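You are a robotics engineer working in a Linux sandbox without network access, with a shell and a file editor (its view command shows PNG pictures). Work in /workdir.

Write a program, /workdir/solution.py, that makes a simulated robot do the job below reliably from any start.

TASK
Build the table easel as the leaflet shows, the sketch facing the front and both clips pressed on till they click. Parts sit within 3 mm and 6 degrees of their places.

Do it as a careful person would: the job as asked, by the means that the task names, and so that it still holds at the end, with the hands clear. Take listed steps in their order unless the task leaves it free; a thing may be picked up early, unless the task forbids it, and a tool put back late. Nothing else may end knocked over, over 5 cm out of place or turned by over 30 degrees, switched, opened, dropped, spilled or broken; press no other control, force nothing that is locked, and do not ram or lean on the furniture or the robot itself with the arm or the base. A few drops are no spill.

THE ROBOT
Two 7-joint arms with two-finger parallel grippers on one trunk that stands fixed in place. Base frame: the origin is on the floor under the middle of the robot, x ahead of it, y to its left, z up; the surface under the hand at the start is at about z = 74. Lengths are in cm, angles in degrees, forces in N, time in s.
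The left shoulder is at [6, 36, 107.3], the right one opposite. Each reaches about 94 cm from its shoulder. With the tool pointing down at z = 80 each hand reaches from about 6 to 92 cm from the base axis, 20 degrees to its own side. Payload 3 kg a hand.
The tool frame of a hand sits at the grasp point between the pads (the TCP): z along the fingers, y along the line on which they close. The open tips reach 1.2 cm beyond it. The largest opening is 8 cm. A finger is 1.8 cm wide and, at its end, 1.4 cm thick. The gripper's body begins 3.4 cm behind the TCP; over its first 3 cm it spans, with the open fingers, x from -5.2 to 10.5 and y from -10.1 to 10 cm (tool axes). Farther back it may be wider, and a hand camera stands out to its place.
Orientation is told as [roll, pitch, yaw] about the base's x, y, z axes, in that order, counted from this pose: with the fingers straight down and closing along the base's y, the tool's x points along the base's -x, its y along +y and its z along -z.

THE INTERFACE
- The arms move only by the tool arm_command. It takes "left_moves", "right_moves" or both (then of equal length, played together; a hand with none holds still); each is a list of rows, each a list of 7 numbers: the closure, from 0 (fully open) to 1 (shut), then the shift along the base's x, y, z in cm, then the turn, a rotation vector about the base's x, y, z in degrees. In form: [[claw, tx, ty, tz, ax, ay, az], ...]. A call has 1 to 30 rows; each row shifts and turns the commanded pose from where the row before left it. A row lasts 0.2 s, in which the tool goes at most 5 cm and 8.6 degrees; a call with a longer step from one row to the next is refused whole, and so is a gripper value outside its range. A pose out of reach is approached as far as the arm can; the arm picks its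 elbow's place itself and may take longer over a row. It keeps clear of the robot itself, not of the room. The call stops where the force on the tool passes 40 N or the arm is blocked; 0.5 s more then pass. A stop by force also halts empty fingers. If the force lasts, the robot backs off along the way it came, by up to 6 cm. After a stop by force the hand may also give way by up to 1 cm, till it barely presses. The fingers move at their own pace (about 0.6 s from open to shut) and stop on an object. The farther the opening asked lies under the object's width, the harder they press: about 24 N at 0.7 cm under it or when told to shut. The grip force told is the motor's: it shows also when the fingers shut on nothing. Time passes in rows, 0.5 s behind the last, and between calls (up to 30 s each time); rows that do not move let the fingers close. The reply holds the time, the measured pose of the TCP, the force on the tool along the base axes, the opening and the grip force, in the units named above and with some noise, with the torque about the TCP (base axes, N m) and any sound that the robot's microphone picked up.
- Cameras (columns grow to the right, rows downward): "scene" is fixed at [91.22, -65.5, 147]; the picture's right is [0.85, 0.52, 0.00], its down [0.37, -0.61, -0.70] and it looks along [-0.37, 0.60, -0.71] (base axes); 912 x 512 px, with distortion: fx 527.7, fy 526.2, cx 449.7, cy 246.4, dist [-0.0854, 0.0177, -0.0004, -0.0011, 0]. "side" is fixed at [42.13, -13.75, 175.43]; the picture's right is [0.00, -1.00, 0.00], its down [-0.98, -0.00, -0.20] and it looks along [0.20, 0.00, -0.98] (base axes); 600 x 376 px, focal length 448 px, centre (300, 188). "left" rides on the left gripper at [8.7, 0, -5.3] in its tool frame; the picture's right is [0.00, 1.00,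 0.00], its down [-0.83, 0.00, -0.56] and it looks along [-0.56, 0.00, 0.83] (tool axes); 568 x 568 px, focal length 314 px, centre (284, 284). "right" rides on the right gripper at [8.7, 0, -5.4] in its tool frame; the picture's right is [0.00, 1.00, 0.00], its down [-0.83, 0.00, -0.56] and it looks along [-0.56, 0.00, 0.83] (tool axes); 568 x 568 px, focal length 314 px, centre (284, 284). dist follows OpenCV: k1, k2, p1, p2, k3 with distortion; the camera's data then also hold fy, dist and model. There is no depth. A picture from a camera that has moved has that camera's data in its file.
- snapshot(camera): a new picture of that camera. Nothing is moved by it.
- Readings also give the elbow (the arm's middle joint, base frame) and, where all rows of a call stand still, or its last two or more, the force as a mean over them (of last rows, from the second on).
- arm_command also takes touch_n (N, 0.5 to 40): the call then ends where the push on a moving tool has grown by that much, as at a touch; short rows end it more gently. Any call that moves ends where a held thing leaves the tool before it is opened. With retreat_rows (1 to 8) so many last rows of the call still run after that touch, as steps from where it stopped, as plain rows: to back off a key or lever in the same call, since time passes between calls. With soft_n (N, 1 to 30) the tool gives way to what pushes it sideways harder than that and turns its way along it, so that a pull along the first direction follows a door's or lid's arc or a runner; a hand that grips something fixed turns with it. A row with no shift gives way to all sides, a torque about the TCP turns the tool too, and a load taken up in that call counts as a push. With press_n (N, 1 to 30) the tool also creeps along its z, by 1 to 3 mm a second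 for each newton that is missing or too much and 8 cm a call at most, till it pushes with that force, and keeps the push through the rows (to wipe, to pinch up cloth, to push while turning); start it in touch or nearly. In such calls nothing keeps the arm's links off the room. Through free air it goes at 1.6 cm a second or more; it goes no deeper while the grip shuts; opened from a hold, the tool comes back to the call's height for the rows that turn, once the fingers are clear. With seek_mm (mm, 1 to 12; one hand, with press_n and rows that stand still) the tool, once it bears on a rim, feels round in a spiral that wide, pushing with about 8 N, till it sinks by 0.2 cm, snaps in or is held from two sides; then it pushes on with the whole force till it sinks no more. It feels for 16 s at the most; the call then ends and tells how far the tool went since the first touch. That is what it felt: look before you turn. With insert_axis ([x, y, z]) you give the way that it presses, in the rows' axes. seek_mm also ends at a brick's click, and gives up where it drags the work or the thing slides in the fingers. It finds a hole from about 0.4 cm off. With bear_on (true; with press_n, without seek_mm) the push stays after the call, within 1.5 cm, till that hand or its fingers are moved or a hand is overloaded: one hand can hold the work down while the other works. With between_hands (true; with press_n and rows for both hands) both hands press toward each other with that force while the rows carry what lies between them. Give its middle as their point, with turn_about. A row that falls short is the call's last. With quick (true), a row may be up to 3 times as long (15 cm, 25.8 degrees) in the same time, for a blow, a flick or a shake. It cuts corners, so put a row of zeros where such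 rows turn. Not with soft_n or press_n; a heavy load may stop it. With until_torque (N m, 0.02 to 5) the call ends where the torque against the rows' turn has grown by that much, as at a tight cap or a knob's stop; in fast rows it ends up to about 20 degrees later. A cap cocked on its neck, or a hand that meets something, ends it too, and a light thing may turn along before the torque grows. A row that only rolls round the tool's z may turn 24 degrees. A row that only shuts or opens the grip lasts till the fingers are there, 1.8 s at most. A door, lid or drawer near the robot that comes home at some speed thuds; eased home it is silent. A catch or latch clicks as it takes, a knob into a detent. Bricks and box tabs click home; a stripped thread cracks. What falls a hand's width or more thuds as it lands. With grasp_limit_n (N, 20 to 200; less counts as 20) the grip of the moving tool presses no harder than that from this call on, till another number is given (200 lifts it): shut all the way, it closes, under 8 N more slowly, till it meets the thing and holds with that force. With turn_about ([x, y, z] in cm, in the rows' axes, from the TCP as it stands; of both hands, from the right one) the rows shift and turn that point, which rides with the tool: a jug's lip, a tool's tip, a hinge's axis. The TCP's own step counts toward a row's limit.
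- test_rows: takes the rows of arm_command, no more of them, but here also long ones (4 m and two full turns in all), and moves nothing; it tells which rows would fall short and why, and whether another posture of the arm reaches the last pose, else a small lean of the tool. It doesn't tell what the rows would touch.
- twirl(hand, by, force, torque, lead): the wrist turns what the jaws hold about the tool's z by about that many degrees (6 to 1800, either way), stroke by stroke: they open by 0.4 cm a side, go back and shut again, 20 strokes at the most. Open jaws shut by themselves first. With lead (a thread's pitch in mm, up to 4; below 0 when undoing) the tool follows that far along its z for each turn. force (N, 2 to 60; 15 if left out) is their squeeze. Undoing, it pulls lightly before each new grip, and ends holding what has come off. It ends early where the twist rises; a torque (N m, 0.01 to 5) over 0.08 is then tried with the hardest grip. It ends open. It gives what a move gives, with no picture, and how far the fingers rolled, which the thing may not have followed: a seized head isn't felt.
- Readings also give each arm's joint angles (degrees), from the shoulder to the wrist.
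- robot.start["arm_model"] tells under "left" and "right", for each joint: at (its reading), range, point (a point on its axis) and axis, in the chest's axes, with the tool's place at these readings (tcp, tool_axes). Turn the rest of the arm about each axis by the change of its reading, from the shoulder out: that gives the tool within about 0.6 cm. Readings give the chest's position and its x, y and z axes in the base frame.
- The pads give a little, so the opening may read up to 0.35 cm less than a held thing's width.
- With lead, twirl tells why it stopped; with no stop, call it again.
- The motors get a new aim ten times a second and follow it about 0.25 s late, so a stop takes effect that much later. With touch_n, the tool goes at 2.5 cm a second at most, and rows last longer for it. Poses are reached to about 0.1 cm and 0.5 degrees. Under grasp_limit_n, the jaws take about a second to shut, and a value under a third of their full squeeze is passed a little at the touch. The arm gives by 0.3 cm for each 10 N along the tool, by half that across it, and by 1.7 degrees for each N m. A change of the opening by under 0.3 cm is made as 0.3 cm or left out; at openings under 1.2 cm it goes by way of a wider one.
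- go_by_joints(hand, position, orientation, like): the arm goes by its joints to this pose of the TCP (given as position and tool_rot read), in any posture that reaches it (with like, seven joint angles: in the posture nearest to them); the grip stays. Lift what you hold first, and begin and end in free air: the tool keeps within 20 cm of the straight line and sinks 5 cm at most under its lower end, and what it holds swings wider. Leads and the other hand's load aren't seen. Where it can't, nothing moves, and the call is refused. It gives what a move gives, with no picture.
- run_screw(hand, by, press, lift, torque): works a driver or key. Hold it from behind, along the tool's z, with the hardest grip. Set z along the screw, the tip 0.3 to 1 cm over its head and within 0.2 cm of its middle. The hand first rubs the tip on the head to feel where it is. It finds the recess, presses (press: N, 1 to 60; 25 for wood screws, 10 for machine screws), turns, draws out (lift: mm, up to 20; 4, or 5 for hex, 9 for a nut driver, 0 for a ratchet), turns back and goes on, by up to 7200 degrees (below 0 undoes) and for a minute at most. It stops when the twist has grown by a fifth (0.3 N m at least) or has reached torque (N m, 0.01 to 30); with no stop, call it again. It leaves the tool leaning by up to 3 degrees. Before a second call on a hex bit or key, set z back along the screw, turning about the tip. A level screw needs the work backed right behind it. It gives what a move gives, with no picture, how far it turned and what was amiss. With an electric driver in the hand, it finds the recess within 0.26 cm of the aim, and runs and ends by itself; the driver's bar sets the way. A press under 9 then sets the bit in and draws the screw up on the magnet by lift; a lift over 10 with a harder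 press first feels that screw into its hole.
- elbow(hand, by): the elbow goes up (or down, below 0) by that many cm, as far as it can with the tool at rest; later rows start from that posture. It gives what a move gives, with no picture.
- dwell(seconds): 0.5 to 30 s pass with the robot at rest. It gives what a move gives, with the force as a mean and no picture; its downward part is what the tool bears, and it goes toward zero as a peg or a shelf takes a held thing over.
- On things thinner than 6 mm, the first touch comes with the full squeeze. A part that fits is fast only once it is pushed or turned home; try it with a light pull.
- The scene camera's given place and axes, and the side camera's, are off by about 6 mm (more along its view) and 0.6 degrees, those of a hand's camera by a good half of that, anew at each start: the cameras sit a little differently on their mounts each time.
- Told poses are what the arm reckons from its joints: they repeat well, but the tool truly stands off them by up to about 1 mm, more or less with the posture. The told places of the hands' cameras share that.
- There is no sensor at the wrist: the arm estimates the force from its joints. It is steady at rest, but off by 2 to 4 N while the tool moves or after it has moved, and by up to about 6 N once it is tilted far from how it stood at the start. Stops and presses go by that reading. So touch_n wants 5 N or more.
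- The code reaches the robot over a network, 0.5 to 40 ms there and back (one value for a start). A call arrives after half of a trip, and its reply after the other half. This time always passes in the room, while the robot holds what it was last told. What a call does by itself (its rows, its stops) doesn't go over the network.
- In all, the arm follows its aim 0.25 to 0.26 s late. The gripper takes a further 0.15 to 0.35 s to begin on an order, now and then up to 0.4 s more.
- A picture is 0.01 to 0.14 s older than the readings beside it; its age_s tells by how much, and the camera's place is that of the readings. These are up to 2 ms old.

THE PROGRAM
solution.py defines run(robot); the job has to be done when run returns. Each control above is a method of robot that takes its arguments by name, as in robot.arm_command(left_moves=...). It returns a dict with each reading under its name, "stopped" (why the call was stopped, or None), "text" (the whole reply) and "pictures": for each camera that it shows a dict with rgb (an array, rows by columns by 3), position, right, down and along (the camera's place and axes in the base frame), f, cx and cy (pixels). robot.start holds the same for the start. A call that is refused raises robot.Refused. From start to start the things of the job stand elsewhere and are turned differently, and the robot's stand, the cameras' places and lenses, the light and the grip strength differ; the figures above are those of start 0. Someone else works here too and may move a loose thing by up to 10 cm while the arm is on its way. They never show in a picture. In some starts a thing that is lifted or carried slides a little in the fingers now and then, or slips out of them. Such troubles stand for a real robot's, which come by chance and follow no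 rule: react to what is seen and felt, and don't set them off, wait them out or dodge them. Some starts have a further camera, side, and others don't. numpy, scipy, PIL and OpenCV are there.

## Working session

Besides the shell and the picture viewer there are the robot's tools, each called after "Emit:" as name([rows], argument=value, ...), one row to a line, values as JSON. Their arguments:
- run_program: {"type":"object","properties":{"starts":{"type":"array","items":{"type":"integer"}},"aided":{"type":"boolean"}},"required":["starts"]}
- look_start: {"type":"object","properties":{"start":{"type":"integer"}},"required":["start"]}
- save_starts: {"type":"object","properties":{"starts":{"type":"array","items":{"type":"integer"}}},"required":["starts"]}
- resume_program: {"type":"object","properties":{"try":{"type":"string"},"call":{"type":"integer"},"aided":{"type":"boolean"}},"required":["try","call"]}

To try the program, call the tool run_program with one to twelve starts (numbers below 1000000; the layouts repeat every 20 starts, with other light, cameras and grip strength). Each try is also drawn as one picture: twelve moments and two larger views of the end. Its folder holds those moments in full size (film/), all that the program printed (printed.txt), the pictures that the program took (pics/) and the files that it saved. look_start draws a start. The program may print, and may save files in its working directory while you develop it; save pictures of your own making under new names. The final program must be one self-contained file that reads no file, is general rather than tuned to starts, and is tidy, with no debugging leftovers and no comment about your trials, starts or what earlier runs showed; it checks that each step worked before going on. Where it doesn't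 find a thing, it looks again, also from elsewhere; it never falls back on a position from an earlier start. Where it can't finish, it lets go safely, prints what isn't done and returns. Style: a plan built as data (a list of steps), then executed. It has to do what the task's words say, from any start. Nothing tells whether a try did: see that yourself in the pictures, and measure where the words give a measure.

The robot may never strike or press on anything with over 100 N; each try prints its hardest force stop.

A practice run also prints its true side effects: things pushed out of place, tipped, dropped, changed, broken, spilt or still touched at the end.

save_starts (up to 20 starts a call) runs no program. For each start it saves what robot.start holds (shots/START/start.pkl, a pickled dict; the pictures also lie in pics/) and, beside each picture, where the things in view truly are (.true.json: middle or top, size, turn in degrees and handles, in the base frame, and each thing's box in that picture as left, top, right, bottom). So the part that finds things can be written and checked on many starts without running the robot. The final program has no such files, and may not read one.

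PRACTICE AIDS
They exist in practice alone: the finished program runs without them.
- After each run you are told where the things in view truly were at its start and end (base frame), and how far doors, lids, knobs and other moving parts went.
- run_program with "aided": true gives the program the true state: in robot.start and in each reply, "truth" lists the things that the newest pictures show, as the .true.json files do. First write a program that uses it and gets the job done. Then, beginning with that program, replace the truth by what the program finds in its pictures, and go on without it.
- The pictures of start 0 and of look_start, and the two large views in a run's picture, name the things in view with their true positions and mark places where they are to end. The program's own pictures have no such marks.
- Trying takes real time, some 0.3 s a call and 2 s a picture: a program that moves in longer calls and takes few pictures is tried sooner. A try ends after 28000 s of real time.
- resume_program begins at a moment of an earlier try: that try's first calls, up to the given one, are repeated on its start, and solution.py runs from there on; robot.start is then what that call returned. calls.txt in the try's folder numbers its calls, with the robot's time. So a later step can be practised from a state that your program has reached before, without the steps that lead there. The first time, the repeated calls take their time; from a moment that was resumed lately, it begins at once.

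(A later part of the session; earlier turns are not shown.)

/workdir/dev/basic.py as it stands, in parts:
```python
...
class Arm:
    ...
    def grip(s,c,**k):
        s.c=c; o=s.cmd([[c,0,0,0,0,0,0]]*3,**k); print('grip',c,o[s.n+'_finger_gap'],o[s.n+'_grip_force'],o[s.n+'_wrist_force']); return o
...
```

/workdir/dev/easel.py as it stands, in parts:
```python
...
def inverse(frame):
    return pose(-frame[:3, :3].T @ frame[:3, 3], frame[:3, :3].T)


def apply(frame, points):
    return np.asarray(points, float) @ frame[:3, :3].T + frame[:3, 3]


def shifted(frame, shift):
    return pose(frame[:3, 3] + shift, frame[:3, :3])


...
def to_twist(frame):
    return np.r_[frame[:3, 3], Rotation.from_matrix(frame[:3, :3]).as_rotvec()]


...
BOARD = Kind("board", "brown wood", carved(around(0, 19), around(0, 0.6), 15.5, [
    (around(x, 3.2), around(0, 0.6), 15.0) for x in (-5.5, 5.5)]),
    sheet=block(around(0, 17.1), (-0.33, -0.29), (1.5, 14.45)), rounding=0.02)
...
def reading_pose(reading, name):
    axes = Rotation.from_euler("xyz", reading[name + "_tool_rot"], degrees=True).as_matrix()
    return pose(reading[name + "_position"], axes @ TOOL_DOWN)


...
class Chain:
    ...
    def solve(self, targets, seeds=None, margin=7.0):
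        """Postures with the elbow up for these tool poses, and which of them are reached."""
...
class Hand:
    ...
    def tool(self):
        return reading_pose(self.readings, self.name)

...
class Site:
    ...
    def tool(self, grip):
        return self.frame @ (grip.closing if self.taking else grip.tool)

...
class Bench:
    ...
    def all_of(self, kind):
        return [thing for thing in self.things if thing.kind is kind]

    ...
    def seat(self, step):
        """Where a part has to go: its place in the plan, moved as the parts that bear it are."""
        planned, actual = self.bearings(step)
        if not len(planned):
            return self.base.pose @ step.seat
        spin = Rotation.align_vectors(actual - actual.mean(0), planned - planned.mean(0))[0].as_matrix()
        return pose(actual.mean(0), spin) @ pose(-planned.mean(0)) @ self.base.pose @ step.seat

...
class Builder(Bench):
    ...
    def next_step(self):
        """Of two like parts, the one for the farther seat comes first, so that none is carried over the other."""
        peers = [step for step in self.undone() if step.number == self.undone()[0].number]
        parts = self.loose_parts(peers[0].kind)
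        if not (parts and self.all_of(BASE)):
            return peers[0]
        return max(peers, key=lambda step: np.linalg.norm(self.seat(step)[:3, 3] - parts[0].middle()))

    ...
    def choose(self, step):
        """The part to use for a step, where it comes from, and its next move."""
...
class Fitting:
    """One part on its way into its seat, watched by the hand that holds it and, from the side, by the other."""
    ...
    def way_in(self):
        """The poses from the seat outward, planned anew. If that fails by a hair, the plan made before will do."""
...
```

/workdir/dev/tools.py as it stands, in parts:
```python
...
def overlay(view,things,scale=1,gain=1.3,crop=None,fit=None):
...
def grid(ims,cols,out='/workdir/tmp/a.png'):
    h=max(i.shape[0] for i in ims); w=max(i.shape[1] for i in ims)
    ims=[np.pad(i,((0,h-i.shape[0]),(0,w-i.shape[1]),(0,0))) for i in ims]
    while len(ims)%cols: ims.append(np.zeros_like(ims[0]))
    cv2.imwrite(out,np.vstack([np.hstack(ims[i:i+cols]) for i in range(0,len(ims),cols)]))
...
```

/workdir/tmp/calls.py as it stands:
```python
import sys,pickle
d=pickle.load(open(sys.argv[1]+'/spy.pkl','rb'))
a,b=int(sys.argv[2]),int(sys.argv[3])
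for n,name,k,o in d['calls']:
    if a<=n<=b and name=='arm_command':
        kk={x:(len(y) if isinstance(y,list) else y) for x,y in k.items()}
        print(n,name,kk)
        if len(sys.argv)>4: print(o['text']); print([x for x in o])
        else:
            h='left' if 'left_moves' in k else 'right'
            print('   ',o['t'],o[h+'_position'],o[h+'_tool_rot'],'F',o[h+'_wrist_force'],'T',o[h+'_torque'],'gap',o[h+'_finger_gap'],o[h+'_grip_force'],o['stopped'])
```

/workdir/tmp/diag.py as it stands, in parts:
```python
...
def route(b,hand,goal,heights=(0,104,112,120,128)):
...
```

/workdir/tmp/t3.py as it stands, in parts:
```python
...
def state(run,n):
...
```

```bash
cd /workdir && python3 tmp/calls.py runs/038_start65 270 316; cat tmp/u3.py; cat tmp/t3.py; cat tmp/u2.py; python3 tmp/u3.py 0.7 038_start65:279,280,297,299,301,303,305
```

```text
271 arm_command {'right_moves': 2}
    367.2 [50.03, -22.16, 91.37] [-1.0, 0.0, 64.5] F [0.2, -1.9, 0.0] T [0.2, -0.1, 0.14] gap 2.15 0.0 None
272 arm_command {'right_moves': 9, 'touch_n': 8}
    369.6 [50.13, -22.21, 87.75] [-0.9, 0.0, 64.5] F [1.0, -3.0, -0.3] T [0.27, 0.24, 0.09] gap 2.15 0.0 None
274 arm_command {'right_moves': 2}
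    370.7 [50.23, -22.15, 87.79] [-2.4, -0.2, 65.0] F [-0.3, -2.5, -1.5] T [0.19, 0.15, 0.14] gap 2.15 0.2 None
275 arm_command {'right_moves': 1}
    371.9 [50.2, -22.13, 87.79] [-2.2, -0.2, 64.6] F [-1.3, -1.7, -1.2] T [0.25, 0.23, 0.14] gap 0.59 41.0 None
276 arm_command {'right_moves': 4}
    373.2 [50.16, -22.15, 89.69] [-2.4, -0.2, 64.6] F [-0.4, -3.5, -2.6] T [0.35, 0.0, 0.05] gap 0.59 41.3 None
277 arm_command {'right_moves': 1}
    373.9 [50.24, -22.13, 91.13] [-2.4, -0.2, 64.5] F [0.3, -3.2, -1.3] T [0.34, 0.08, 0.08] gap 0.59 41.1 None
279 arm_command {'right_moves': 17}
    378.1 [44.78, 9.78, 101.26] [18.9, -0.2, 90.5] F [-1.2, -2.0, -2.7] T [0.1, -0.07, -0.19] gap 0.59 41.2 None
281 arm_command {'left_moves': 2}
    379.8 [35.94, 56.02, 112.93] [0.1, -0.3, -0.3] F [-1.4, 0.8, 2.0] T [-0.13, -0.19, 0.19] gap 3.86 0.0 None
282 arm_command {'right_moves': 2}
    380.7 [44.78, 9.77, 101.27] [18.9, -0.2, 90.5] F [-1.0, -1.9, -2.4] T [0.09, -0.07, -0.19] gap 0.59 40.9 None
284 arm_command {'right_moves': 30}
    387.3 [35.97, -56.02, 113.0] [0.1, -0.1, -0.1] F [-0.1, -3.7, -0.2] T [0.33, -0.04, 0.16] gap 0.59 41.5 None
285 arm_command {'right_moves': 1}
    388.1 [36.01, -56.0, 112.99] [0.1, 0.0, 0.0] F [-0.4, -3.6, -0.3] T [0.31, -0.09, 0.16] gap 0.59 40.8 None
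286 arm_command {'left_moves': 7}
    390.8 [45.36, 26.44, 109.99] [0.3, 24.0, -0.1] F [-1.2, -0.6, 0.7] T [0.16, -0.2, -0.02] gap 3.86 0.1 None
288 arm_command {'left_moves': 5}
    392.4 [65.35, 24.42, 109.99] [0.3, 24.1, -0.1] F [-3.3, 1.1, 0.6] T [-0.09, -0.41, 0.22] gap 3.86 0.2 None
290 arm_command {'left_moves': 11}
    395.9 [57.06, 24.86, 107.18] [0.0, 11.8, -84.9] F [-2.1, 0.4, 1.0] T [-0.22, -0.32, -0.01] gap 3.86 0.0 None
292 arm_command {'left_moves': 19}
    400.3 [56.68, 20.08, 106.81] [0.2, 15.0, 65.2] F [0.8, 1.4, 1.5] T [-0.15, 0.15, 0.25] gap 3.86 0.0 None
295 arm_command {'left_moves': 13}
    411.9 [36.07, 55.98, 112.89] [-0.2, -0.2, 0.1] F [1.1, -1.3, 1.1] T [0.13, -0.08, 0.17] gap 3.86 0.2 None
297 arm_command {'right_moves': 22}
    417.0 [54.81, -2.53, 92.72] [0.3, -34.4, 40.1] F [0.1, -2.7, -0.5] T [0.07, 0.11, 0.3] gap 0.59 41.1 None
300 arm_command {'left_moves': 26}
    423.0 [64.43, 5.24, 99.29] [2.3, -45.9, -142.7] F [-0.4, 1.6, 1.9] T [-0.21, 0.0, 0.54] gap 2.18 0.1 None
302 arm_command {'left_moves': 2}
    424.1 [64.43, 5.25, 99.31] [2.3, -45.9, -142.6] F [-0.4, 1.6, 2.1] T [-0.2, 0.0, 0.54] gap 2.18 0.2 None
303 arm_command {'right_moves': 2}
    425.0 [54.81, -2.56, 92.73] [0.2, -34.4, 40.2] F [0.3, -3.3, -0.8] T [0.18, -0.06, 0.34] gap 0.59 40.7 None
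305 arm_command {'left_moves': 27}
    431.0 [36.05, 55.97, 112.99] [-0.1, 0.1, 0.1] F [0.8, 0.3, 1.3] T [-0.01, 0.03, 0.1] gap 2.18 0.0 None
307 arm_command {'right_moves': 21}
    436.6 [35.97, -56.02, 113.02] [-0.1, -0.1, -0.1] F [-0.5, -1.8, -1.6] T [0.3, -0.15, 0.27] gap 0.59 40.8 None
308 arm_command {'left_moves': 7}
    438.6 [45.31, 26.21, 109.85] [0.2, 23.8, 0.1] F [-1.8, 0.4, 1.6] T [-0.23, -0.12, -0.02] gap 2.18 0.0 None
310 arm_command {'left_moves': 5}
    440.2 [65.36, 24.4, 109.89] [-0.2, 24.0, -0.1] F [-1.5, 0.5, 0.6] T [-0.16, -0.26, 0.05] gap 2.18 0.1 None
312 arm_command {'left_moves': 11}
    443.0 [57.07, 24.85, 107.24] [0.2, 12.1, -85.2] F [1.6, -1.0, 2.4] T [-0.03, -0.09, 0.13] gap 2.18 0.1 None
314 arm_command {'left_moves': 19}
    447.4 [56.64, 20.15, 106.87] [-0.3, 15.1, 65.0] F [-0.2, 2.3, 1.1] T [-0.25, 0.14, 0.28] gap 2.18 0.0 None
316 arm_command {'left_moves': 2}
    465.2 [56.64, 20.14, 106.85] [-0.2, 15.0, 65.0] F [-0.2, 2.3, 1.2] T [-0.23, 0.11, 0.25] gap 2.18 0.1 None
import sys; sys.path.insert(0,'/workdir/dev')
from tools import *
ims=[]
class V: pass
for a in sys.argv[2:]:
    r,cs=a.split(':'); d=pickle.load(open('runs/'+r+'/spy.pkl','rb'))
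    for p in d['pics']:
        if p['call'] in map(int,cs.split(',')):
            v=V(); v.rgb=cv2.imdecode(p['rgb'],1); im=overlay(v,[],float(sys.argv[1])).copy(); cv2.putText(im,str(p['call']),(4,16),0,.6,(0,255,255),2); ims.append(im)
grid(ims,min(len(ims),max(1,int(1300/ims[0].shape[1]))))
import sys; sys.path.insert(0,'/workdir/dev')
from tools import *
import devrun
def state(run,n):
    _,b=devrun.load_state(f'{run}/state_{n}.pkl')
    d=pickle.load(open(run+'/spy.pkl','rb')); H={h.name:h for h in b.hands}; V={}
    for p in d['pics']:
        p=dict(p); p['rgb']=cv2.imdecode(p['rgb'],1); V[p['call']]=(p,H[p['arm']])
    def view(c):
        for n_,name,k,o in d['calls']:
            if n_<c and name!='snapshot': b.hands[0].readings.update(o)
        if c not in V: return None
        return View(V[c][0],V[c][1])
    return b,view
import sys,time; sys.path.insert(0,'/workdir/tmp')
from t3 import *
def show(run,n,drop=None):
    b,view=state(run,n); t0=time.time()
    if drop: drop(b)
    step=b.next_step()
    try:
        t,src,m=b.choose(step)
        print(run,step.name,t.middle().round(1),m.action,m.hand.name,m.grip.tool[:3,3].round(1),round(lean(m.site.tool(m.grip))),apply(m.site.frame,t.kind.solid.middle).round(1),yaw_of(m.site.frame@inverse(t.pose)),m.onward and (m.onward.tool[:3,3].round(1),round(lean(m.site.tool(m.onward)))),round(time.time()-t0))
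    except Trouble as e: print(run,step.name,e,round(time.time()-t0))
if __name__=='__main__':
  if len(sys.argv)>1:
    for a in sys.argv[1:]: show('runs/'+a.split(':')[0],int(a.split(':')[1]))
  else:
    for run,n in [('runs/028_start3',111),('runs/027_start5',210),('runs/028_start6',115),('runs/028_start12',115)]: show(run,n)
    show('runs/028_start3',111,lambda b:b.forget(b.all_of(RAIL)[0]))
```

```bash
cd /workdir && python3 tmp/calls.py runs/038_start63 346 382; python3 - <<'E'
import pickle
d=pickle.load(open('runs/038_start63/spy.pkl','rb'))
for n,name,k,o in d['calls']:
    if 348<=n<=378 and name=='test_rows': print(n,o['text'][:500])
print([ (n,name) for n,name,k,o in d['calls'] if 346<=n<=380])
E
```

```text
347 arm_command {'right_moves': 2}
    468.5 [74.36, -25.0, 78.69] [0.7, -15.2, 87.9] F [2.1, 0.0, -0.4] T [-0.08, 0.3, -0.15] gap 2.88 0.0 None
348 arm_command {'right_moves': 1}
    469.6 [74.37, -25.0, 78.69] [0.6, -15.2, 87.9] F [2.3, -0.1, -0.2] T [-0.08, 0.28, -0.18] gap 1.25 40.5 None
349 arm_command {'right_moves': 4}
    470.9 [74.35, -25.0, 80.6] [0.7, -15.2, 87.9] F [2.3, -0.4, -1.9] T [-0.03, 0.19, -0.13] gap 1.25 40.2 None
350 arm_command {'right_moves': 1}
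    471.6 [74.36, -25.04, 81.98] [0.8, -15.1, 87.9] F [0.9, -0.2, -1.3] T [-0.07, -0.04, 0.04] gap 1.25 40.0 None
351 arm_command {'left_moves': 2}
    472.6 [35.99, 56.02, 112.99] [0.1, -0.1, -0.2] F [-0.8, 1.1, -1.7] T [-0.35, 0.23, 0.08] gap 8.0 0.1 None
352 arm_command {'right_moves': 2}
    473.5 [74.39, -25.04, 82.06] [0.7, -15.2, 87.9] F [1.9, 0.0, -1.5] T [-0.12, 0.06, 0.04] gap 1.25 39.5 None
354 arm_command {'right_moves': 20}
    478.0 [35.97, -56.01, 113.03] [-0.2, 0.0, -0.1] F [1.2, -1.3, -1.2] T [0.03, 0.11, -0.04] gap 1.25 39.8 None
355 arm_command {'left_moves': 8}
    480.3 [45.79, 26.08, 110.93] [0.1, 24.0, 0.0] F [0.0, 0.7, -0.9] T [-0.08, 0.29, 0.07] gap 8.0 0.2 None
357 arm_command {'left_moves': 5}
    481.9 [65.7, 24.1, 110.99] [0.1, 24.0, 0.0] F [-0.8, 0.6, -1.3] T [-0.25, 0.28, -0.07] gap 8.0 0.0 None
359 arm_command {'left_moves': 11}
    484.6 [56.72, 24.86, 108.27] [0.0, 12.0, -85.2] F [-1.1, -1.0, -1.8] T [0.1, 0.15, 0.11] gap 8.0 0.1 None
361 arm_command {'left_moves': 19}
    489.0 [56.89, 20.45, 107.93] [-0.1, 14.9, 65.4] F [-2.1, 0.0, -2.1] T [-0.11, 0.09, -0.09] gap 8.0 0.1 None
364 arm_command {'left_moves': 13}
    493.9 [36.0, 56.05, 112.96] [0.3, -0.1, 0.1] F [-0.2, -1.2, -2.1] T [-0.07, 0.15, 0.04] gap 8.0 0.0 None
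365 arm_command {'left_moves': 2}
    494.8 [36.04, 56.04, 112.91] [0.2, -0.1, 0.0] F [-0.9, -1.4, -2.1] T [-0.02, 0.09, 0.14] gap 8.0 0.0 None
366 arm_command {'right_moves': 2}
    495.8 [35.99, -56.01, 112.98] [-0.2, 0.0, -0.1] F [-0.5, -0.3, 0.0] T [-0.13, -0.02, -0.07] gap 1.25 39.7 None
367 arm_command {'left_moves': 8}
    498.1 [45.79, 26.12, 111.0] [0.2, 24.1, 0.1] F [-1.9, -0.6, -1.7] T [0.01, 0.06, -0.02] gap 8.0 0.1 None
369 arm_command {'left_moves': 5}
    499.7 [65.77, 24.12, 111.0] [0.1, 24.0, 0.2] F [-1.1, 0.1, -1.6] T [-0.16, 0.13, -0.02] gap 8.0 0.1 None
371 arm_command {'left_moves': 11}
    502.4 [56.84, 24.82, 108.31] [-0.2, 12.1, -85.4] F [-2.3, 0.7, -1.7] T [-0.31, 0.05, 0.09] gap 8.0 0.0 None
373 arm_command {'left_moves': 19}
    506.8 [56.96, 20.37, 107.99] [-0.1, 14.8, 65.5] F [-1.2, -0.3, -1.2] T [-0.32, 0.04, 0.02] gap 8.0 0.1 None
376 arm_command {'left_moves': 13}
    512.4 [36.09, 56.08, 112.91] [0.0, 0.1, -0.2] F [-1.6, -1.7, -1.3] T [0.07, 0.18, 0.13] gap 8.0 0.1 None
378 arm_command {'right_moves': 30}
    515.6 [53.86, -34.86, 103.6] [1.4, -6.4, 40.9] F [0.3, 0.3, -1.3] T [-0.12, 0.11, -0.09] gap 0.0 30.3 stopped in row 13 (right hand): the held thing left the tool; the commanded pose is now the measured one
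379 arm_command {'left_moves': 2}
    516.5 [36.09, 56.06, 112.91] [0.0, 0.1, -0.1] F [-1.3, -0.7, -2.1] T [0.05, 0.01, -0.04] gap 8.0 0.0 None
380 arm_command {'right_moves': 2}
    517.4 [53.85, -34.86, 103.58] [1.4, -6.5, 40.8] F [0.4, 0.7, 0.1] T [-0.16, 0.13, -0.1] gap 0.0 30.3 None
381 arm_command {'right_moves': 4, 'touch_n': 15}
    519.5 [53.86, -34.81, 107.57] [1.4, -6.5, 40.8] F [-0.4, 0.8, -1.0] T [-0.19, 0.18, -0.04] gap 0.0 30.7 None
353 every row is in reach
363 every row is in reach
375 every row is in reach
377 every row is in reach
[(346, 'snapshot'), (347, 'arm_command'), (348, 'arm_command'), (349, 'arm_command'), (350, 'arm_command'), (351, 'arm_command'), (352, 'arm_command'), (353, 'test_rows'), (354, 'arm_command'), (355, 'arm_command'), (356, 'snapshot'), (357, 'arm_command'), (358, 'snapshot'), (359, 'arm_command'), (360, 'snapshot'), (361, 'arm_command'), (362, 'snapshot'), (363, 'test_rows'), (364, 'arm_command'), (365, 'arm_command'), (366, 'arm_command'), (367, 'arm_command'), (368, 'snapshot'), (369, 'arm_command'), (370, 'snapshot'), (371, 'arm_command'), (372, 'snapshot'), (373, 'arm_command'), (374, 'snapshot'), (375, 'test_rows'), (376, 'arm_command'), (377, 'test_rows'), (378, 'arm_command'), (379, 'arm_command'), (380, 'arm_command')]
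```

```bash
cd /workdir && python3 tmp/u3.py 0.75 038_start65:280,298,301
```

```text
(no output)
```

View /workdir/tmp/a.png

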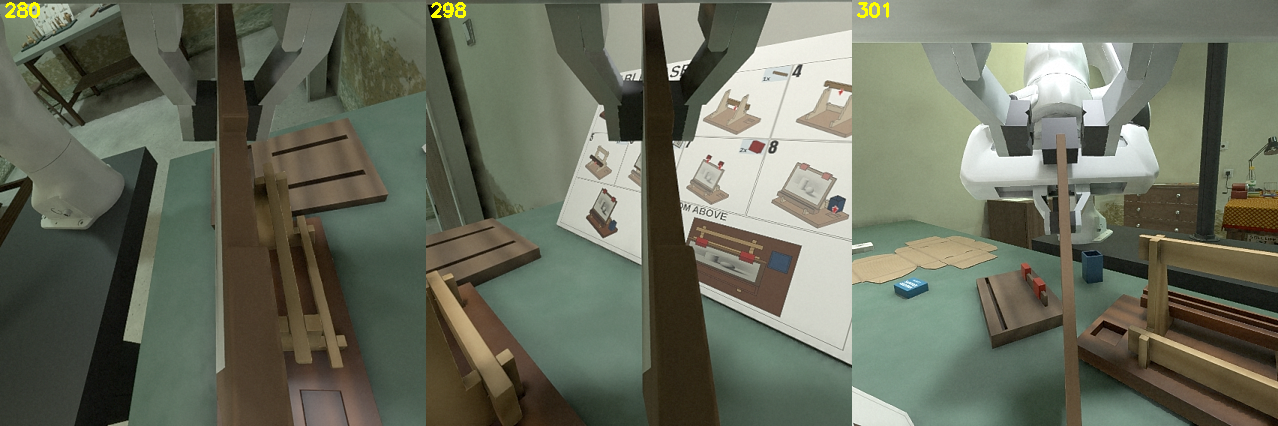

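```bash
cd /workdir && cat > tmp/x1.py <<'E'
import sys; sys.path.insert(0,'/workdir/tmp')
from t3 import *
run=sys.argv[1]; name=sys.argv[2]; hand=sys.argv[3]; a,b=int(sys.argv[4]),int(sys.argv[5])
d=pickle.load(open(run+'/spy.pkl','rb')); last=dict(d['start'])
for n,nm,k,o in d['calls']:
    if nm!='snapshot': last.update(o)
    if a<=n<=b:
        t=o.get('truth')
        if not t: continue
        for x in (t['things'] if isinstance(t,dict) else t):
            if x['name']==name:
                T=reading_pose(last,hand); print(n,nm,last['t'],apply(inverse(T),x['centre']).round(2), {k:v for k,v in x.items() if k not in('name','centre','box')} if n==b else '')
E
python3 tmp/x1.py runs/038_start65 'drawing board' right 270 314
```

```text
270 snapshot 366.2 [ 0.03 -0.03 11.65] 
271 arm_command 367.2 [-0.08  0.12  9.17] 
272 arm_command 369.6 [-0.09  0.16  5.55] 
273 snapshot 369.6 [-0.09  0.16  5.55] 
274 arm_command 370.7 [0.03 0.37 5.58] 
275 arm_command 371.9 [-0.    0.    5.49] 
276 arm_command 373.2 [0.09 0.04 5.49] 
277 arm_command 373.9 [0.01 0.06 5.53] 
278 test_rows 373.9 [0.01 0.06 5.53] 
279 arm_command 378.1 [ 0.08 -0.02  5.55] 
280 snapshot 378.1 [0.08 0.08 5.59] 
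281 arm_command 379.8 [ 0.07 -0.02  5.55] 
282 arm_command 380.7 [ 0.07 -0.02  5.56] 
283 test_rows 380.7 [ 0.07 -0.02  5.56] 
284 arm_command 387.3 [0.08 0.01 5.6 ] 
285 arm_command 388.1 [ 0.11 -0.01  5.59] 
286 arm_command 390.8 [ 0.02 -0.02  5.59] 
287 snapshot 390.8 [ 0.02 -0.02  5.59] 
288 arm_command 392.4 [0.08 0.   5.61] 
289 snapshot 392.4 [0.08 0.   5.61] 
290 arm_command 395.9 [ 0.11 -0.02  5.6 ] 
291 snapshot 395.9 [ 0.11 -0.02  5.6 ] 
292 arm_command 400.3 [ 0.03 -0.02  5.58] 
293 snapshot 400.3 [ 0.03 -0.02  5.58] 
294 test_rows 400.3 [ 0.03 -0.02  5.58] 
295 arm_command 411.9 [ 0.02 -0.03  5.58] 
296 test_rows 411.9 [ 0.02 -0.03  5.58] 
297 arm_command 417.0 [ 0.02 -0.02  5.58] 
298 snapshot 417.0 [ 0.02 -0.02  5.58] 
299 test_rows 417.0 [ 0.02 -0.02  5.58] 
300 arm_command 423.0 [0.01 0.02 5.6 ] 
301 snapshot 423.0 [0.01 0.02 5.6 ] 
302 arm_command 424.1 [0.01 0.01 5.6 ] 
303 arm_command 425.0 [0.01 0.01 5.6 ] 
304 test_rows 425.0 [0.01 0.01 5.6 ] 
305 arm_command 431.0 [ 0.01 -0.    5.6 ] 
306 test_rows 431.0 [ 0.01 -0.    5.6 ] 
307 arm_command 436.6 [0.08 0.03 5.62] 
308 arm_command 438.6 [ 0.07 -0.03  5.56] 
309 snapshot 438.6 [ 0.07 -0.03  5.56] 
310 arm_command 440.2 [ 0.07 -0.02  5.53] 
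311 snapshot 440.2 [ 0.07 -0.02  5.53] 
312 arm_command 443.0 [ 0.01 -0.03  5.61] 
313 snapshot 443.0 [ 0.01 -0.03  5.61] 
314 arm_command 447.4 [-0.   -0.03  5.61] {'size': [19.0, 0.6, 15.5], 'yaw': 180.0, 'tilt': 0, 'foot_top_z': [99.7, 115.2]}
```

```bash
cd /workdir && cat dev/tools.py tmp/diag.py; cat > tmp/x2.py <<'E'
import sys; sys.path.insert(0,'/workdir/tmp')
from t3 import *
b,view=state('runs/038_start65',265)
t=b.all_of(BOARD)[0]; h=b.hands[1]
print(to_twist(inverse(h.told_mount)@h.mount)*[1,1,1,57.3,57.3,57.3])
th,src,m=b.choose(b.next_step())
ims=[]
for c in (270,273):
    v=view(c); ims.append(overlay(v,[t],1.1))
t.frame,t.hand,t.grip=inverse(m.grip.tool),h,m.grip
for c in (280,298):
    v=view(c); ims.append(overlay(v,[t],1.1))
grid(ims,2)
E
python3 tmp/x2.py
```

```text
import sys,pickle; sys.path.insert(0,'/workdir/dev')
from easel import *
import easel
class FakeHand:
    def __init__(s,n):
        s.name=n; s.told_mount=pose((8.66,0,-5.37 if n=='left' else -5.41),np.c_[Y,unit(np.array([-.8268,0,-.5625])),unit(np.array([-.5625,0,.8268]))]); s.mount=s.told_mount.copy()
KINDS={'easel base':BASE,'easel side':SIDE,'cross rail':RAIL,'pencil ledge':LEDGE,'drawing board':BOARD,'stump cup':CUP,'board clip':CLIP,'slotted rack':RACK,'board holder':HOLDER}
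def truth_things(tr):
    out=[]
    for t in tr:
        if t['name'] in KINDS:
            k=KINDS[t['name']]; R=turn(Z,t['yaw'])@turn(X,t['tilt'])
            out.append(Thing(k,pose(np.array(t['centre'])-R@k.solid.middle,R)))
    return out
def overlay(view,things,scale=1,gain=1.3,crop=None,fit=None):
    im=np.clip(255*(view.rgb/255.)**(1/gain),0,255).astype(np.uint8)[:,:,::-1]
    im=cv2.resize(im,None,fx=scale,fy=scale,interpolation=cv2.INTER_CUBIC)
    f=fit or Fit([view],{t:loose(t,1,1) for t in things},things) if things else None
    for t in things:
        pts,px,n,e=f.samples(view,t,3.5)
        for p in px:
            q=((p+.5)*scale-.5).round().astype(int); im[q[1],q[0]]=(255,255,0)
            if scale>=2: im[q[1]:q[1]+2,q[0]:q[0]+2]=(255,255,0)
    if crop is not None: im=im[int(crop[1]*scale):int(crop[3]*scale),int(crop[0]*scale):int(crop[2]*scale)]
    return cv2.rotate(im,cv2.ROTATE_180)
def grid(ims,cols,out='/workdir/tmp/a.png'):
    h=max(i.shape[0] for i in ims); w=max(i.shape[1] for i in ims)
    ims=[np.pad(i,((0,h-i.shape[0]),(0,w-i.shape[1]),(0,0))) for i in ims]
    while len(ims)%cols: ims.append(np.zeros_like(ims[0]))
    cv2.imwrite(out,np.vstack([np.hstack(ims[i:i+cols]) for i in range(0,len(ims),cols)]))
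def tw(T): t=to_twist(T); return np.r_[t[:3],np.degrees(t[3:])].round(3)
def yaw_of(T): return round(float(np.degrees(np.arctan2(T[1,0],T[0,0]))),2)
np.set_printoptions(suppress=True,linewidth=200)
def load_spy(path):
    d=pickle.load(open(path+'/spy.pkl','rb')); H={n:FakeHand(n) for n in('left','right')}
    for n in H:
        if len(d['start_pics'])>1: H[n].told_mount=inverse(reading_pose(d['start'],n))@camera_pose(d['start_pics'][n]); H[n].mount=H[n].told_mount.copy()
    V=[]
    for p in d['pics']:
        p=dict(p); p['rgb']=cv2.imdecode(p['rgb'],1); v=View(p,H[p['arm']],p['gap']); v.tag=p['tag']; v.truth=p['truth']; V.append(v)
    return d,H,V
def all_truth(s):
    import json,glob
    out={}
    for f in sorted(glob.glob(f'/workdir/shots/{s}/pics/*.true.json')):
        j=json.load(open(f)); j=j['things'] if isinstance(j,dict) and 'things' in j else j
        for t in j: out[(t['name'],tuple(t['centre']))]=t
    return list(out.values())
import sys,time; sys.path.insert(0,'/workdir/tmp')
from t3 import *
np.set_printoptions(precision=2,suppress=True,linewidth=150)
def who(b,hand,solid,frame,thing=None):
    named=[('backdrop',b.backdrop),('arm',arm_points(hand.partner.chain,hand.partner.posture,hand.partner.tool,hand.partner.gap))]+[(t.kind.name,apply(t.pose,t.kind.outline)) for t in b.things if t is not thing]
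    return min((round(solid.distance(apply(inverse(frame),p)).min(),2),n) for n,p in named)
def route(b,hand,goal,heights=(0,104,112,120,128)):
    t=b.held(hand); room=b.with_arm(b.room(t),hand.partner); load=t and (t.kind.solid,t.frame); chain=hand.chain; start=hand.tool
    (last,),(reached,)=chain.solve([goal],margin=2); print('goal',goal[:3,3],last,reached,'from',start[:3,3],hand.posture)
    print(' ends',room.spare(start,hand.gap,load),room.arm_clearance(chain,hand.posture),room.spare(goal,hand.gap,load),room.arm_clearance(chain,last))
    for height in heights:
        raised = [shifted(end, Z * max(height - end[2, 3], 0)) for end in (start, goal)]
        sol=chain.solve(raised, [hand.posture, last],margin=2)
        corners = [hand.posture, *sol[0], last]
        postures = np.vstack([np.linspace(a, b_, int(np.abs(b_ - a).max() / 2) + 2)[1:] for a, b_ in zip(corners, corners[1:])])
        tools = chain.forward(postures)[0]
        sp=np.array([[*room.spare(x,hand.gap,load),room.arm_clearance(chain,p)] for x,p in zip(tools,postures)])
        print(' ',height,sol[1],sp.min(0),sp.argmin(0),len(sp),who(b,hand,GRIPPER,tools[sp[:,0].argmin()],t))
[ 0.45274235 -0.14488546  0.09443435 -0.20328676  0.14870868  0.11823083]
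```

View /workdir/tmp/a.png

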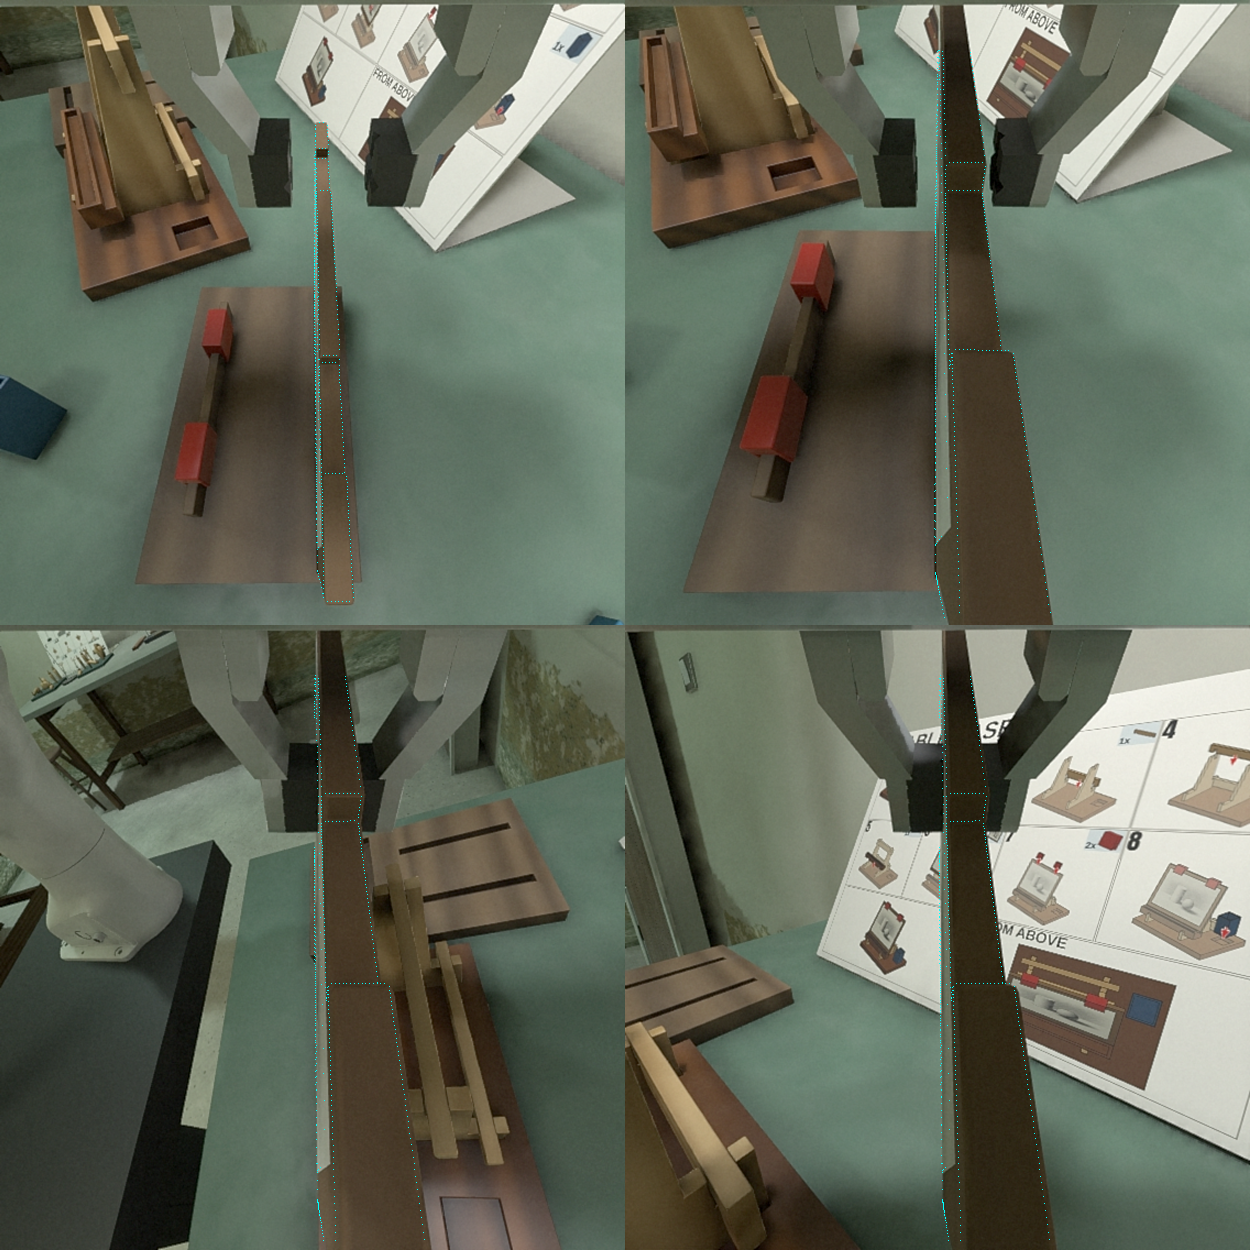

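```bash
cd /workdir && cat > tmp/x3.py <<'E'
import sys; sys.path.insert(0,'/workdir/tmp')
from diag import *
b,view=state('runs/038_start63',338)
step=b.next_step(); th,src,m=b.choose(step); h=m.hand
view(351)
th.frame,th.hand,th.grip=inverse(m.grip.tool),h,m.grip
f=Fitting(b,th,step,m); f.seat=b.seat(step)
w=f.way_in(); print([x[:3,3] for x in w]); goal=shifted(w[-1],3*Z)
print(h.chain.low,h.chain.high)
print(h.chain.solve([m.site.tool(m.grip),*w,goal],margin=2))
route(b,h,goal)
E
python3 tmp/x3.py
```

```text
[array([68.16,  7.99, 96.52]), array([68.63,  7.99, 97.94])]
[-164.  -99. -164.    6. -164.  -33. -209.] [164.  99. 164. 174. 164. 179. 119.]
(array([[ 29.9 ,  53.55,   0.4 ,  55.45,  22.13,  80.09, -63.21],
       [ 29.47,  55.42,   0.36,  48.94,  21.85,  84.58, -61.87],
       [ 29.18,  57.49,   0.34,  43.25,  21.72,  88.05, -60.81],
       [ 28.74,  58.64,   1.04,  36.96,  21.13,  92.81, -58.93]]), array([ True,  True,  True, False]))
goal [ 68.63   7.99 100.94] [ 28.74  58.64   1.04  36.96  21.13  92.81 -58.93] False from [ 74.36 -25.04  81.98] [  5.3  43.5   1.6  93.1  20.5  43.8 -96.5]
 ends [3.   2.17 2.  ] 13.176855097291952 [3. 3. 3.] 31.02746205878165
  0 [ True False] [ 1.16  2.06  2.   11.23] [13 23  0  5] 31 (np.float64(1.16), 'board')
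  104 [ True False] [ 3.    3.    3.   14.13] [0 0 0 0] 43 (np.float64(6.23), 'clip')
  112 [ True False] [ 3.    3.    3.   14.06] [0 0 0 0] 56 (np.float64(6.1), 'clip')
  120 [ True False] [ 3.    3.    3.   13.97] [0 0 0 0] 66 (np.float64(5.93), 'clip')
  128 [False False] [ 3.    3.    3.   13.78] [0 0 0 0] 215 (np.float64(5.62), 'clip')
```

```bash
cd /workdir && awk '$1>=459 && $1<=557' runs/038_start59/log.txt | grep -v "seated\|seeking\|measure" | cut -c1-170; echo; awk '$1>=304 && $1<=390' runs/038_start66/log.txt | grep -v "seated\|seeking\|measure" | cut -c1-170; grep -h refit runs/038_*/log.txt | cut -c1-150
```

```text
459 638s released 0.91 [0 0.02 0.03 -0.53 0.27 -1.03]
459 638s ==== right clip
459 638s way right clip put in right [0 0 2] 1.3 19.52 [48 -3.6 92.32] None
464 646s relocate clip 0.98 0.96 56 (0.96 [0.94 0.97 0.95]) [-0.1 0.05 0.03] [-0.57 0.04 0.38]
467 649s relocate clip 0.86 0.84 97 (0.84 [0.87 0.83 0.82]) [0.01 -0.04 0.02] [0.37 0.02 -0.55]
469 652s gripped 1.25 30.3 [-1.6 -1 -0.9]
474 657s at [6.52] [[0.01 -1.07]] 0
477 665s watcher [-6.02 -26.31 1.9] 28.07
479 665s at [6.64] [[0.09 -1.1]] 0
483 668s at [2.37] [[0.07 -0.05]] 0
483 668s rim 1.48 0 [0 0]
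486 673s down -0.35 False [1.12] [[-0.04 0.05]] [-1.1 0.2 -0.2]
488 673s at [1.03] [[-0.03 0.03]] 0
488 673s rim 0.5 0 [0 0]
491 678s down -0.35 False [0.19] [[0.03 -0.02]] [-1.7 0 0.4]
493 678s at [0.26] [[0.04 -0.05]] 0
495 682s home 0 [0.24] [[0.04 0.01]] [-0.7 -0.5 1.6] (0 0)
498 683s at [0.99] [[-0.06 -0.01]] 0
498 683s rim 0.5 0 [0 0]
501 688s down -0.35 True [0.52] [[0.03 0]] [-1 -0.6 0.2]
503 688s at [0.61] [[0.11 0.03]] 0
503 688s rim 0.5 0 [0.1 0]
507 693s down -0.35 True [0.56] [[0.1 0]] [-0.9 -0.1 0.8]
509 693s at [0.57] [[0.07 -0.04]] 0
509 693s rim 0.5 0 [-0.1 0]
513 699s down -0.35 True [0.56] [[-0.08 -0.01]] [0.4 -0.8 1.7]
515 699s at [0.58] [[-0.07 0.04]] 0
515 699s rim 0.5 0 [0.1 0]
519 704s down -0.35 True [0.63] [[0.14 0.01]] [-0.3 -0.6 0.4]
521 704s at [0.62] [[0.15 0.01]] 0
521 704s rim 0.5 0 [-0.1 0]
525 710s down -0.35 True [0.52] [[-0.07 -0.03]] [0 -0.9 0.3]
527 710s at [0.53] [[-0.05 -0.07]] 0
527 710s rim 0.5 0 [0 0]
531 715s down -0.35 False [0.25] [[0.02 0.03]] [-2 -0.3 3.2]
533 715s at [0.24] [[0.02 0.07]] 0
535 719s home 0 [0.18] [[0.01 0.02]] [0.9 -2.1 9.6] (0 0)
536 722s heard snap
536 722s pressed 18 True [0.05] [[0 -0.01]] [1.8 -2.2 18.1]
539 723s at [0.11] [[0.02 -0.01]] 0
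539 723s centre -0.27 -0.16
542 726s at [0.11] [[0.04 0.01]] 0
542 726s centre -0.23 -0.01
545 728s at [0.11] [[0.05 0.01]] 0
545 728s centre -0.17 0.11
548 730s at [0.11] [[0.03 0.01]] 0
548 730s centre -0.1 0.23
551 732s at [0.11] [[0.04 0.01]] 0
551 732s centre -0.06 0.27
557 739s refit clip 0.45 (0.92 90) [-0.49 -0.01 0] [-0.87 -0.4 0.22]
557 739s released 0.92 [0 0.01 0.09 -0.75 0.06 0.49]
557 739s ==== cup
557 739s way cup hand over left [0 0 0.8] 3.6 56.15 [58 3.44 101.13] [0 1.1 6]

304 392s released 0.95 [-0.06 0.06 -0.09 0.3 0.02 -0.29]
304 392s ==== left clip
304 392s way left clip put in left [0 0 2] 1.3 20.06 [54.85 18.65 92.24] None
310 407s relocate clip 0.97 0.95 62 (0.95 [0.87 0.99 0.93]) [-0.01 -0.01 0.02] [-1.23 -0.01 -0.82]
313 410s relocate clip 0.88 0.68 110 (0.68 [0.54 0.76 0.56]) [0.02 -0.08 0] [-1.24 0.01 -0.85]
315 412s gripped 1.27 29.2 [-0.6 0.5 0.9]
320 418s refit clip 0.82 (0.92 83) [-0.06 -0.04 -0.01] [-0.37 1.05 -0.16]
320 418s at [6.63] [[0.07 -0.88]] 0
323 426s watcher [4.14 -32.78 2.7] 27.56
325 426s at [6.78] [[0 -0.91]] 0
329 430s at [2.37] [[-0.06 0.01]] 0
329 430s rim 1.48 0 [0 0]
332 435s down -0.35 False [1.18] [[0.02 -0.03]] [-0.9 -0.5 0.7]
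334 435s at [1.14] [[0.04 -0.03]] 0
334 435s rim 0.5 0 [0 0]
337 439s down -0.35 False [0.18] [[-0.06 0]] [-0.2 -0.2 0.4]
339 439s at [0.27] [[-0.03 0.02]] 0
341 442s home 0 [0.24] [[0.01 0.03]] [0.7 0.5 3.4] (0 0)
344 443s at [1.01] [[0.01 -0.05]] 0
344 443s rim 0.5 0 [0 0]
347 448s down -0.35 True [0.56] [[-0.02 0.02]] [0.2 -0.6 3.2]
349 448s at [0.66] [[-0.1 0.05]] 0
349 448s rim 0.5 0 [0.1 0]
353 453s down -0.35 True [0.58] [[0.12 0.02]] [-0.3 -0.1 1.1]
355 453s at [0.55] [[0.13 0.03]] 0
355 453s rim 0.5 0 [-0.1 0]
359 458s down -0.35 True [0.62] [[-0.14 0.01]] [1.4 -0.6 1.2]
361 458s at [0.61] [[-0.14 -0.01]] 0
361 458s rim 0.5 0 [0.1 0]
365 464s down -0.35 True [0.55] [[0.15 0.04]] [0.2 1.1 2.5]
367 464s at [0.57] [[0.11 0.06]] 0
367 464s rim 0.5 0 [-0.1 0]
371 469s down -0.35 True [0.65] [[-0.13 -0.02]] [0.8 0.5 2.6]
373 469s at [0.65] [[-0.15 -0.01]] 0
373 469s rim 0.5 0 [0 0]
377 474s down -0.35 False [0.25] [[-0.04 -0.03]] [1.4 -2.3 3.8]
379 474s at [0.26] [[0.05 0]] 0
381 478s home 0 [0.21] [[0 0.04]] [3.7 -0.8 8.9] (0 0)
382 481s heard snap
382 481s pressed 18 True [0.08] [[0.03 0.05]] [4.5 0.2 18.4]
385 482s at [0.1] [[0.01 0.01]] 0
385 482s centre -0.04 -0.09
390 487s released 0.91 [0.02 -0.05 0.08 -1.24 -0.83 0.03]
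390 487s ==== right clip
390 487s way right clip put in right [0 0 2] 1.3 19.5 [56.12 7.74 92.22] None
41 83s refit side 0.76 (0.85 335) [-0.03 0.02 0.1] [-0.04 0.13 -0.39]
74 118s refit side 0.51 (0.93 211) [0.01 0.03 -0.08] [0.04 -0.12 -0.08]
273 347s refit ledge 0.74 (0.82 234) [0 -0.01 -0.06] [-0.13 -0.11 0.45]
332 424s refit board 0.77 (0.91 272) [-0.01 -0.01 0.02] [0.04 0 0.1]
431 541s refit clip 0.77 (0.84 125) [-0.01 0.02 0.02] [0.97 -1.08 -0.24]
112 165s refit rail 0.48 (0.6 118) [-0.04 -0.01 -0.05] [-0.21 0.44 0.05]
121 180s refit rail 0.77 (0.94 152) [0.03 -0.01 -0.06] [-0.03 -0.81 0.14]
224 296s refit ledge 0.5 (0.9 272) [0.12 0.04 -0.17] [0.23 -12.08 -0.09]
241 328s refit ledge 0.28 (0.95 260) [-0.36 0 0.13] [-0.33 -15.79 -0.13]
257 354s refit ledge 0.68 (0.86 59) [-0.14 -0.02 0.25] [0.07 12.35 -0.07]
262 361s refit ledge 0.36 (0.46 129) [0 0 0.01] [0 1.22 0.01]
262 361s refit ledge 0.46 (0.79 180) [0.23 -0.01 -0.24] [-0.38 -12.45 0.15]
324 432s refit board 0.87 (0.92 505) [0.04 0.15 -0.02] [-0.54 -0.03 -0.1]
466 605s refit cup 0.88 (0.97 218) [-0.01 0 -0.04] [0.1 0.56 -0.09]
40 75s refit side 0.45 (0.96 273) [-0.09 0.01 0.51] [-0.01 -0.14 0]
272 352s refit board 0.76 (0.88 265) [0.04 -0.02 -0.04] [0.06 0.29 -0.02]
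355 450s refit clip 0.91 (0.99 79) [0.13 -0.02 -0.08] [-0.01 0.2 0.06]
374 470s refit clip 0.8 (0.89 99) [-0.02 -0.01 -0.01] [0.4 1.13 -0.05]
223 289s refit rail 0.77 (0.84 185) [0 0 -0.04] [-0.05 -1.46 0.04]
341 497s refit ledge 0.6 (0.93 304) [-0.05 0 -0.02] [-0.23 -4.93 -0.02]
423 599s refit clip 0.86 (0.94 79) [0.02 -0.03 -0.07] [-0.14 0.21 0]
451 631s refit clip 0.72 (0.82 107) [0.02 0.01 -0.01] [0.26 0.2 -0.08]
557 739s refit clip 0.45 (0.92 90) [-0.49 -0.01 0] [-0.87 -0.4 0.22]
283 402s refit ledge 0.72 (0.77 212) [0.04 0.08 0.01] [-0.13 -0.17 -0.37]
333 468s refit board 0.92 (0.97 489) [-0.01 -0.01 -0.13] [0.12 -0.72 0.03]
411 559s refit clip 0.81 (0.94 90) [0.05 0.05 -0.12] [0.24 0.82 0.15]
112 164s refit rail 0.7 (0.89 129) [-0.02 -0.02 -0.03] [-0.1 0.14 -0.05]
230 309s refit ledge 0.67 (0.78 199) [0.03 0.04 -0.13] [-0.13 -0.53 0.17]
382 494s refit clip 0.71 (0.8 90) [-0.2 0 0.14] [0.4 -0.32 -0.11]
477 603s refit cup 0.76 (0.88 200) [-0.05 0 -0.03] [-0.01 1.09 0]
112 169s refit rail 0.67 (0.82 119) [-0.05 0.01 0] [-0.26 0.49 -0.07]
320 418s refit clip 0.87 (0.94 95) [0.08 0.03 -0.05] [0.12 0.29 -0.03]
325 423s refit clip 0.75 (0.82 94) [-0.13 -0.04 0.09] [0.09 -1.19 0.03]
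359 464s refit clip 0.35 (0.76 86) [0.33 0.03 -0.08] [0.53 -0.72 -0.14]
364 471s refit clip 0.63 (0.69 97) [0.09 -0.03 -0.12] [-0.6 -2.23 0.17]
418 539s refit cup 0.57 (0.89 93) [0 -0.01 0.06] [-0.18 0.89 -0.02]
422 543s refit cup 0.66 (0.91 128) [0.04 -0.03 0] [-0.54 -1.32 0.31]
267 374s refit ledge 0.75 (0.81 344) [0.01 -0.01 0] [-0.15 -0.13 0.08]
278 385s refit ledge 0.68 (0.82 331) [0.03 0.01 -0.03] [-0.31 1.44 -0.11]
315 432s refit board 0.44 (0.6 177) [-0.06 0.02 -0.07] [0 -0.15 0.06]
363 444s refit clip 0.79 (0.92 100) [0.23 0.01 -0.19] [0.17 0.51 0.17]
368 451s refit clip 0.72 (0.81 111) [-0.03 0.01 0.02] [0.3 -0.07 0.05]
382 465s refit clip 0.58 (0.7 115) [0 0 -0.01] [-0.25 0.24 0.2]
388 471s refit clip 0.57 (0.65 92) [-0.05 0 0.02] [1 0.23 0.03]
397 480s refit clip 0.56 (0.71 97) [-0.01 0.03 0.03] [0.82 -2.27 0.06]
471 579s refit cup 0.89 (0.94 200) [0.04 0 -0.05] [-0.21 0.09 -0.11]
112 170s refit rail 0.78 (0.87 70) [-0.02 -0.03 0.01] [-0.12 2.05 -0.08]
174 244s refit rail 0.65 (0.71 207) [-0.02 -0.05 -0.05] [0.07 0.42 0.17]
216 289s refit rail 0.75 (0.8 184) [0 -0.01 0] [-0.02 -0.09 0]
280 378s refit board 0.52 (0.93 176) [-0.17 -0.1 -0.4] [2.16 20.56 0.46]
36 75s refit side 0.29 (0.57 200) [0.13 -0.02 1.63] [0.33 -1.91 0.17]
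36 75s refit side 0.57 (0.85 167) [0.04 -0.03 3.45] [0.2 0.02 -0.06]
281 364s refit board 0.52 (0.73 259) [-0.08 -0.03 0.12] [0 0.71 -0.05]
320 418s refit clip 0.82 (0.92 83) [-0.06 -0.04 -0.01] [-0.37 1.05 -0.16]
405 505s refit clip 0.84 (0.91 86) [-0.02 -0.03 -0.1] [-0.07 0.8 0.08]
41 84s refit side 0.66 (0.79 375) [-0.28 -0.01 0.04] [-0.12 -0.76 0.4]
157 244s refit rail 0.75 (0.83 114) [-0.01 -0.01 0.3] [-0.07 1.7 -0.15]
412 552s refit clip 0.76 (0.86 78) [0.06 0.01 -0.03] [0.02 0.26 -0.06]
430 569s refit clip 0.88 (0.96 71) [0.07 0.03 -0.05] [0.07 0.17 -0.06]
450 594s refit clip 0.7 (0.93 89) [0.08 0.01 -0.18] [-0.08 0.4 0.02]
502 669s refit cup 0.26 (0.98 152) [0.26 -0.03 0.43] [0.16 6.51 0.09]
```

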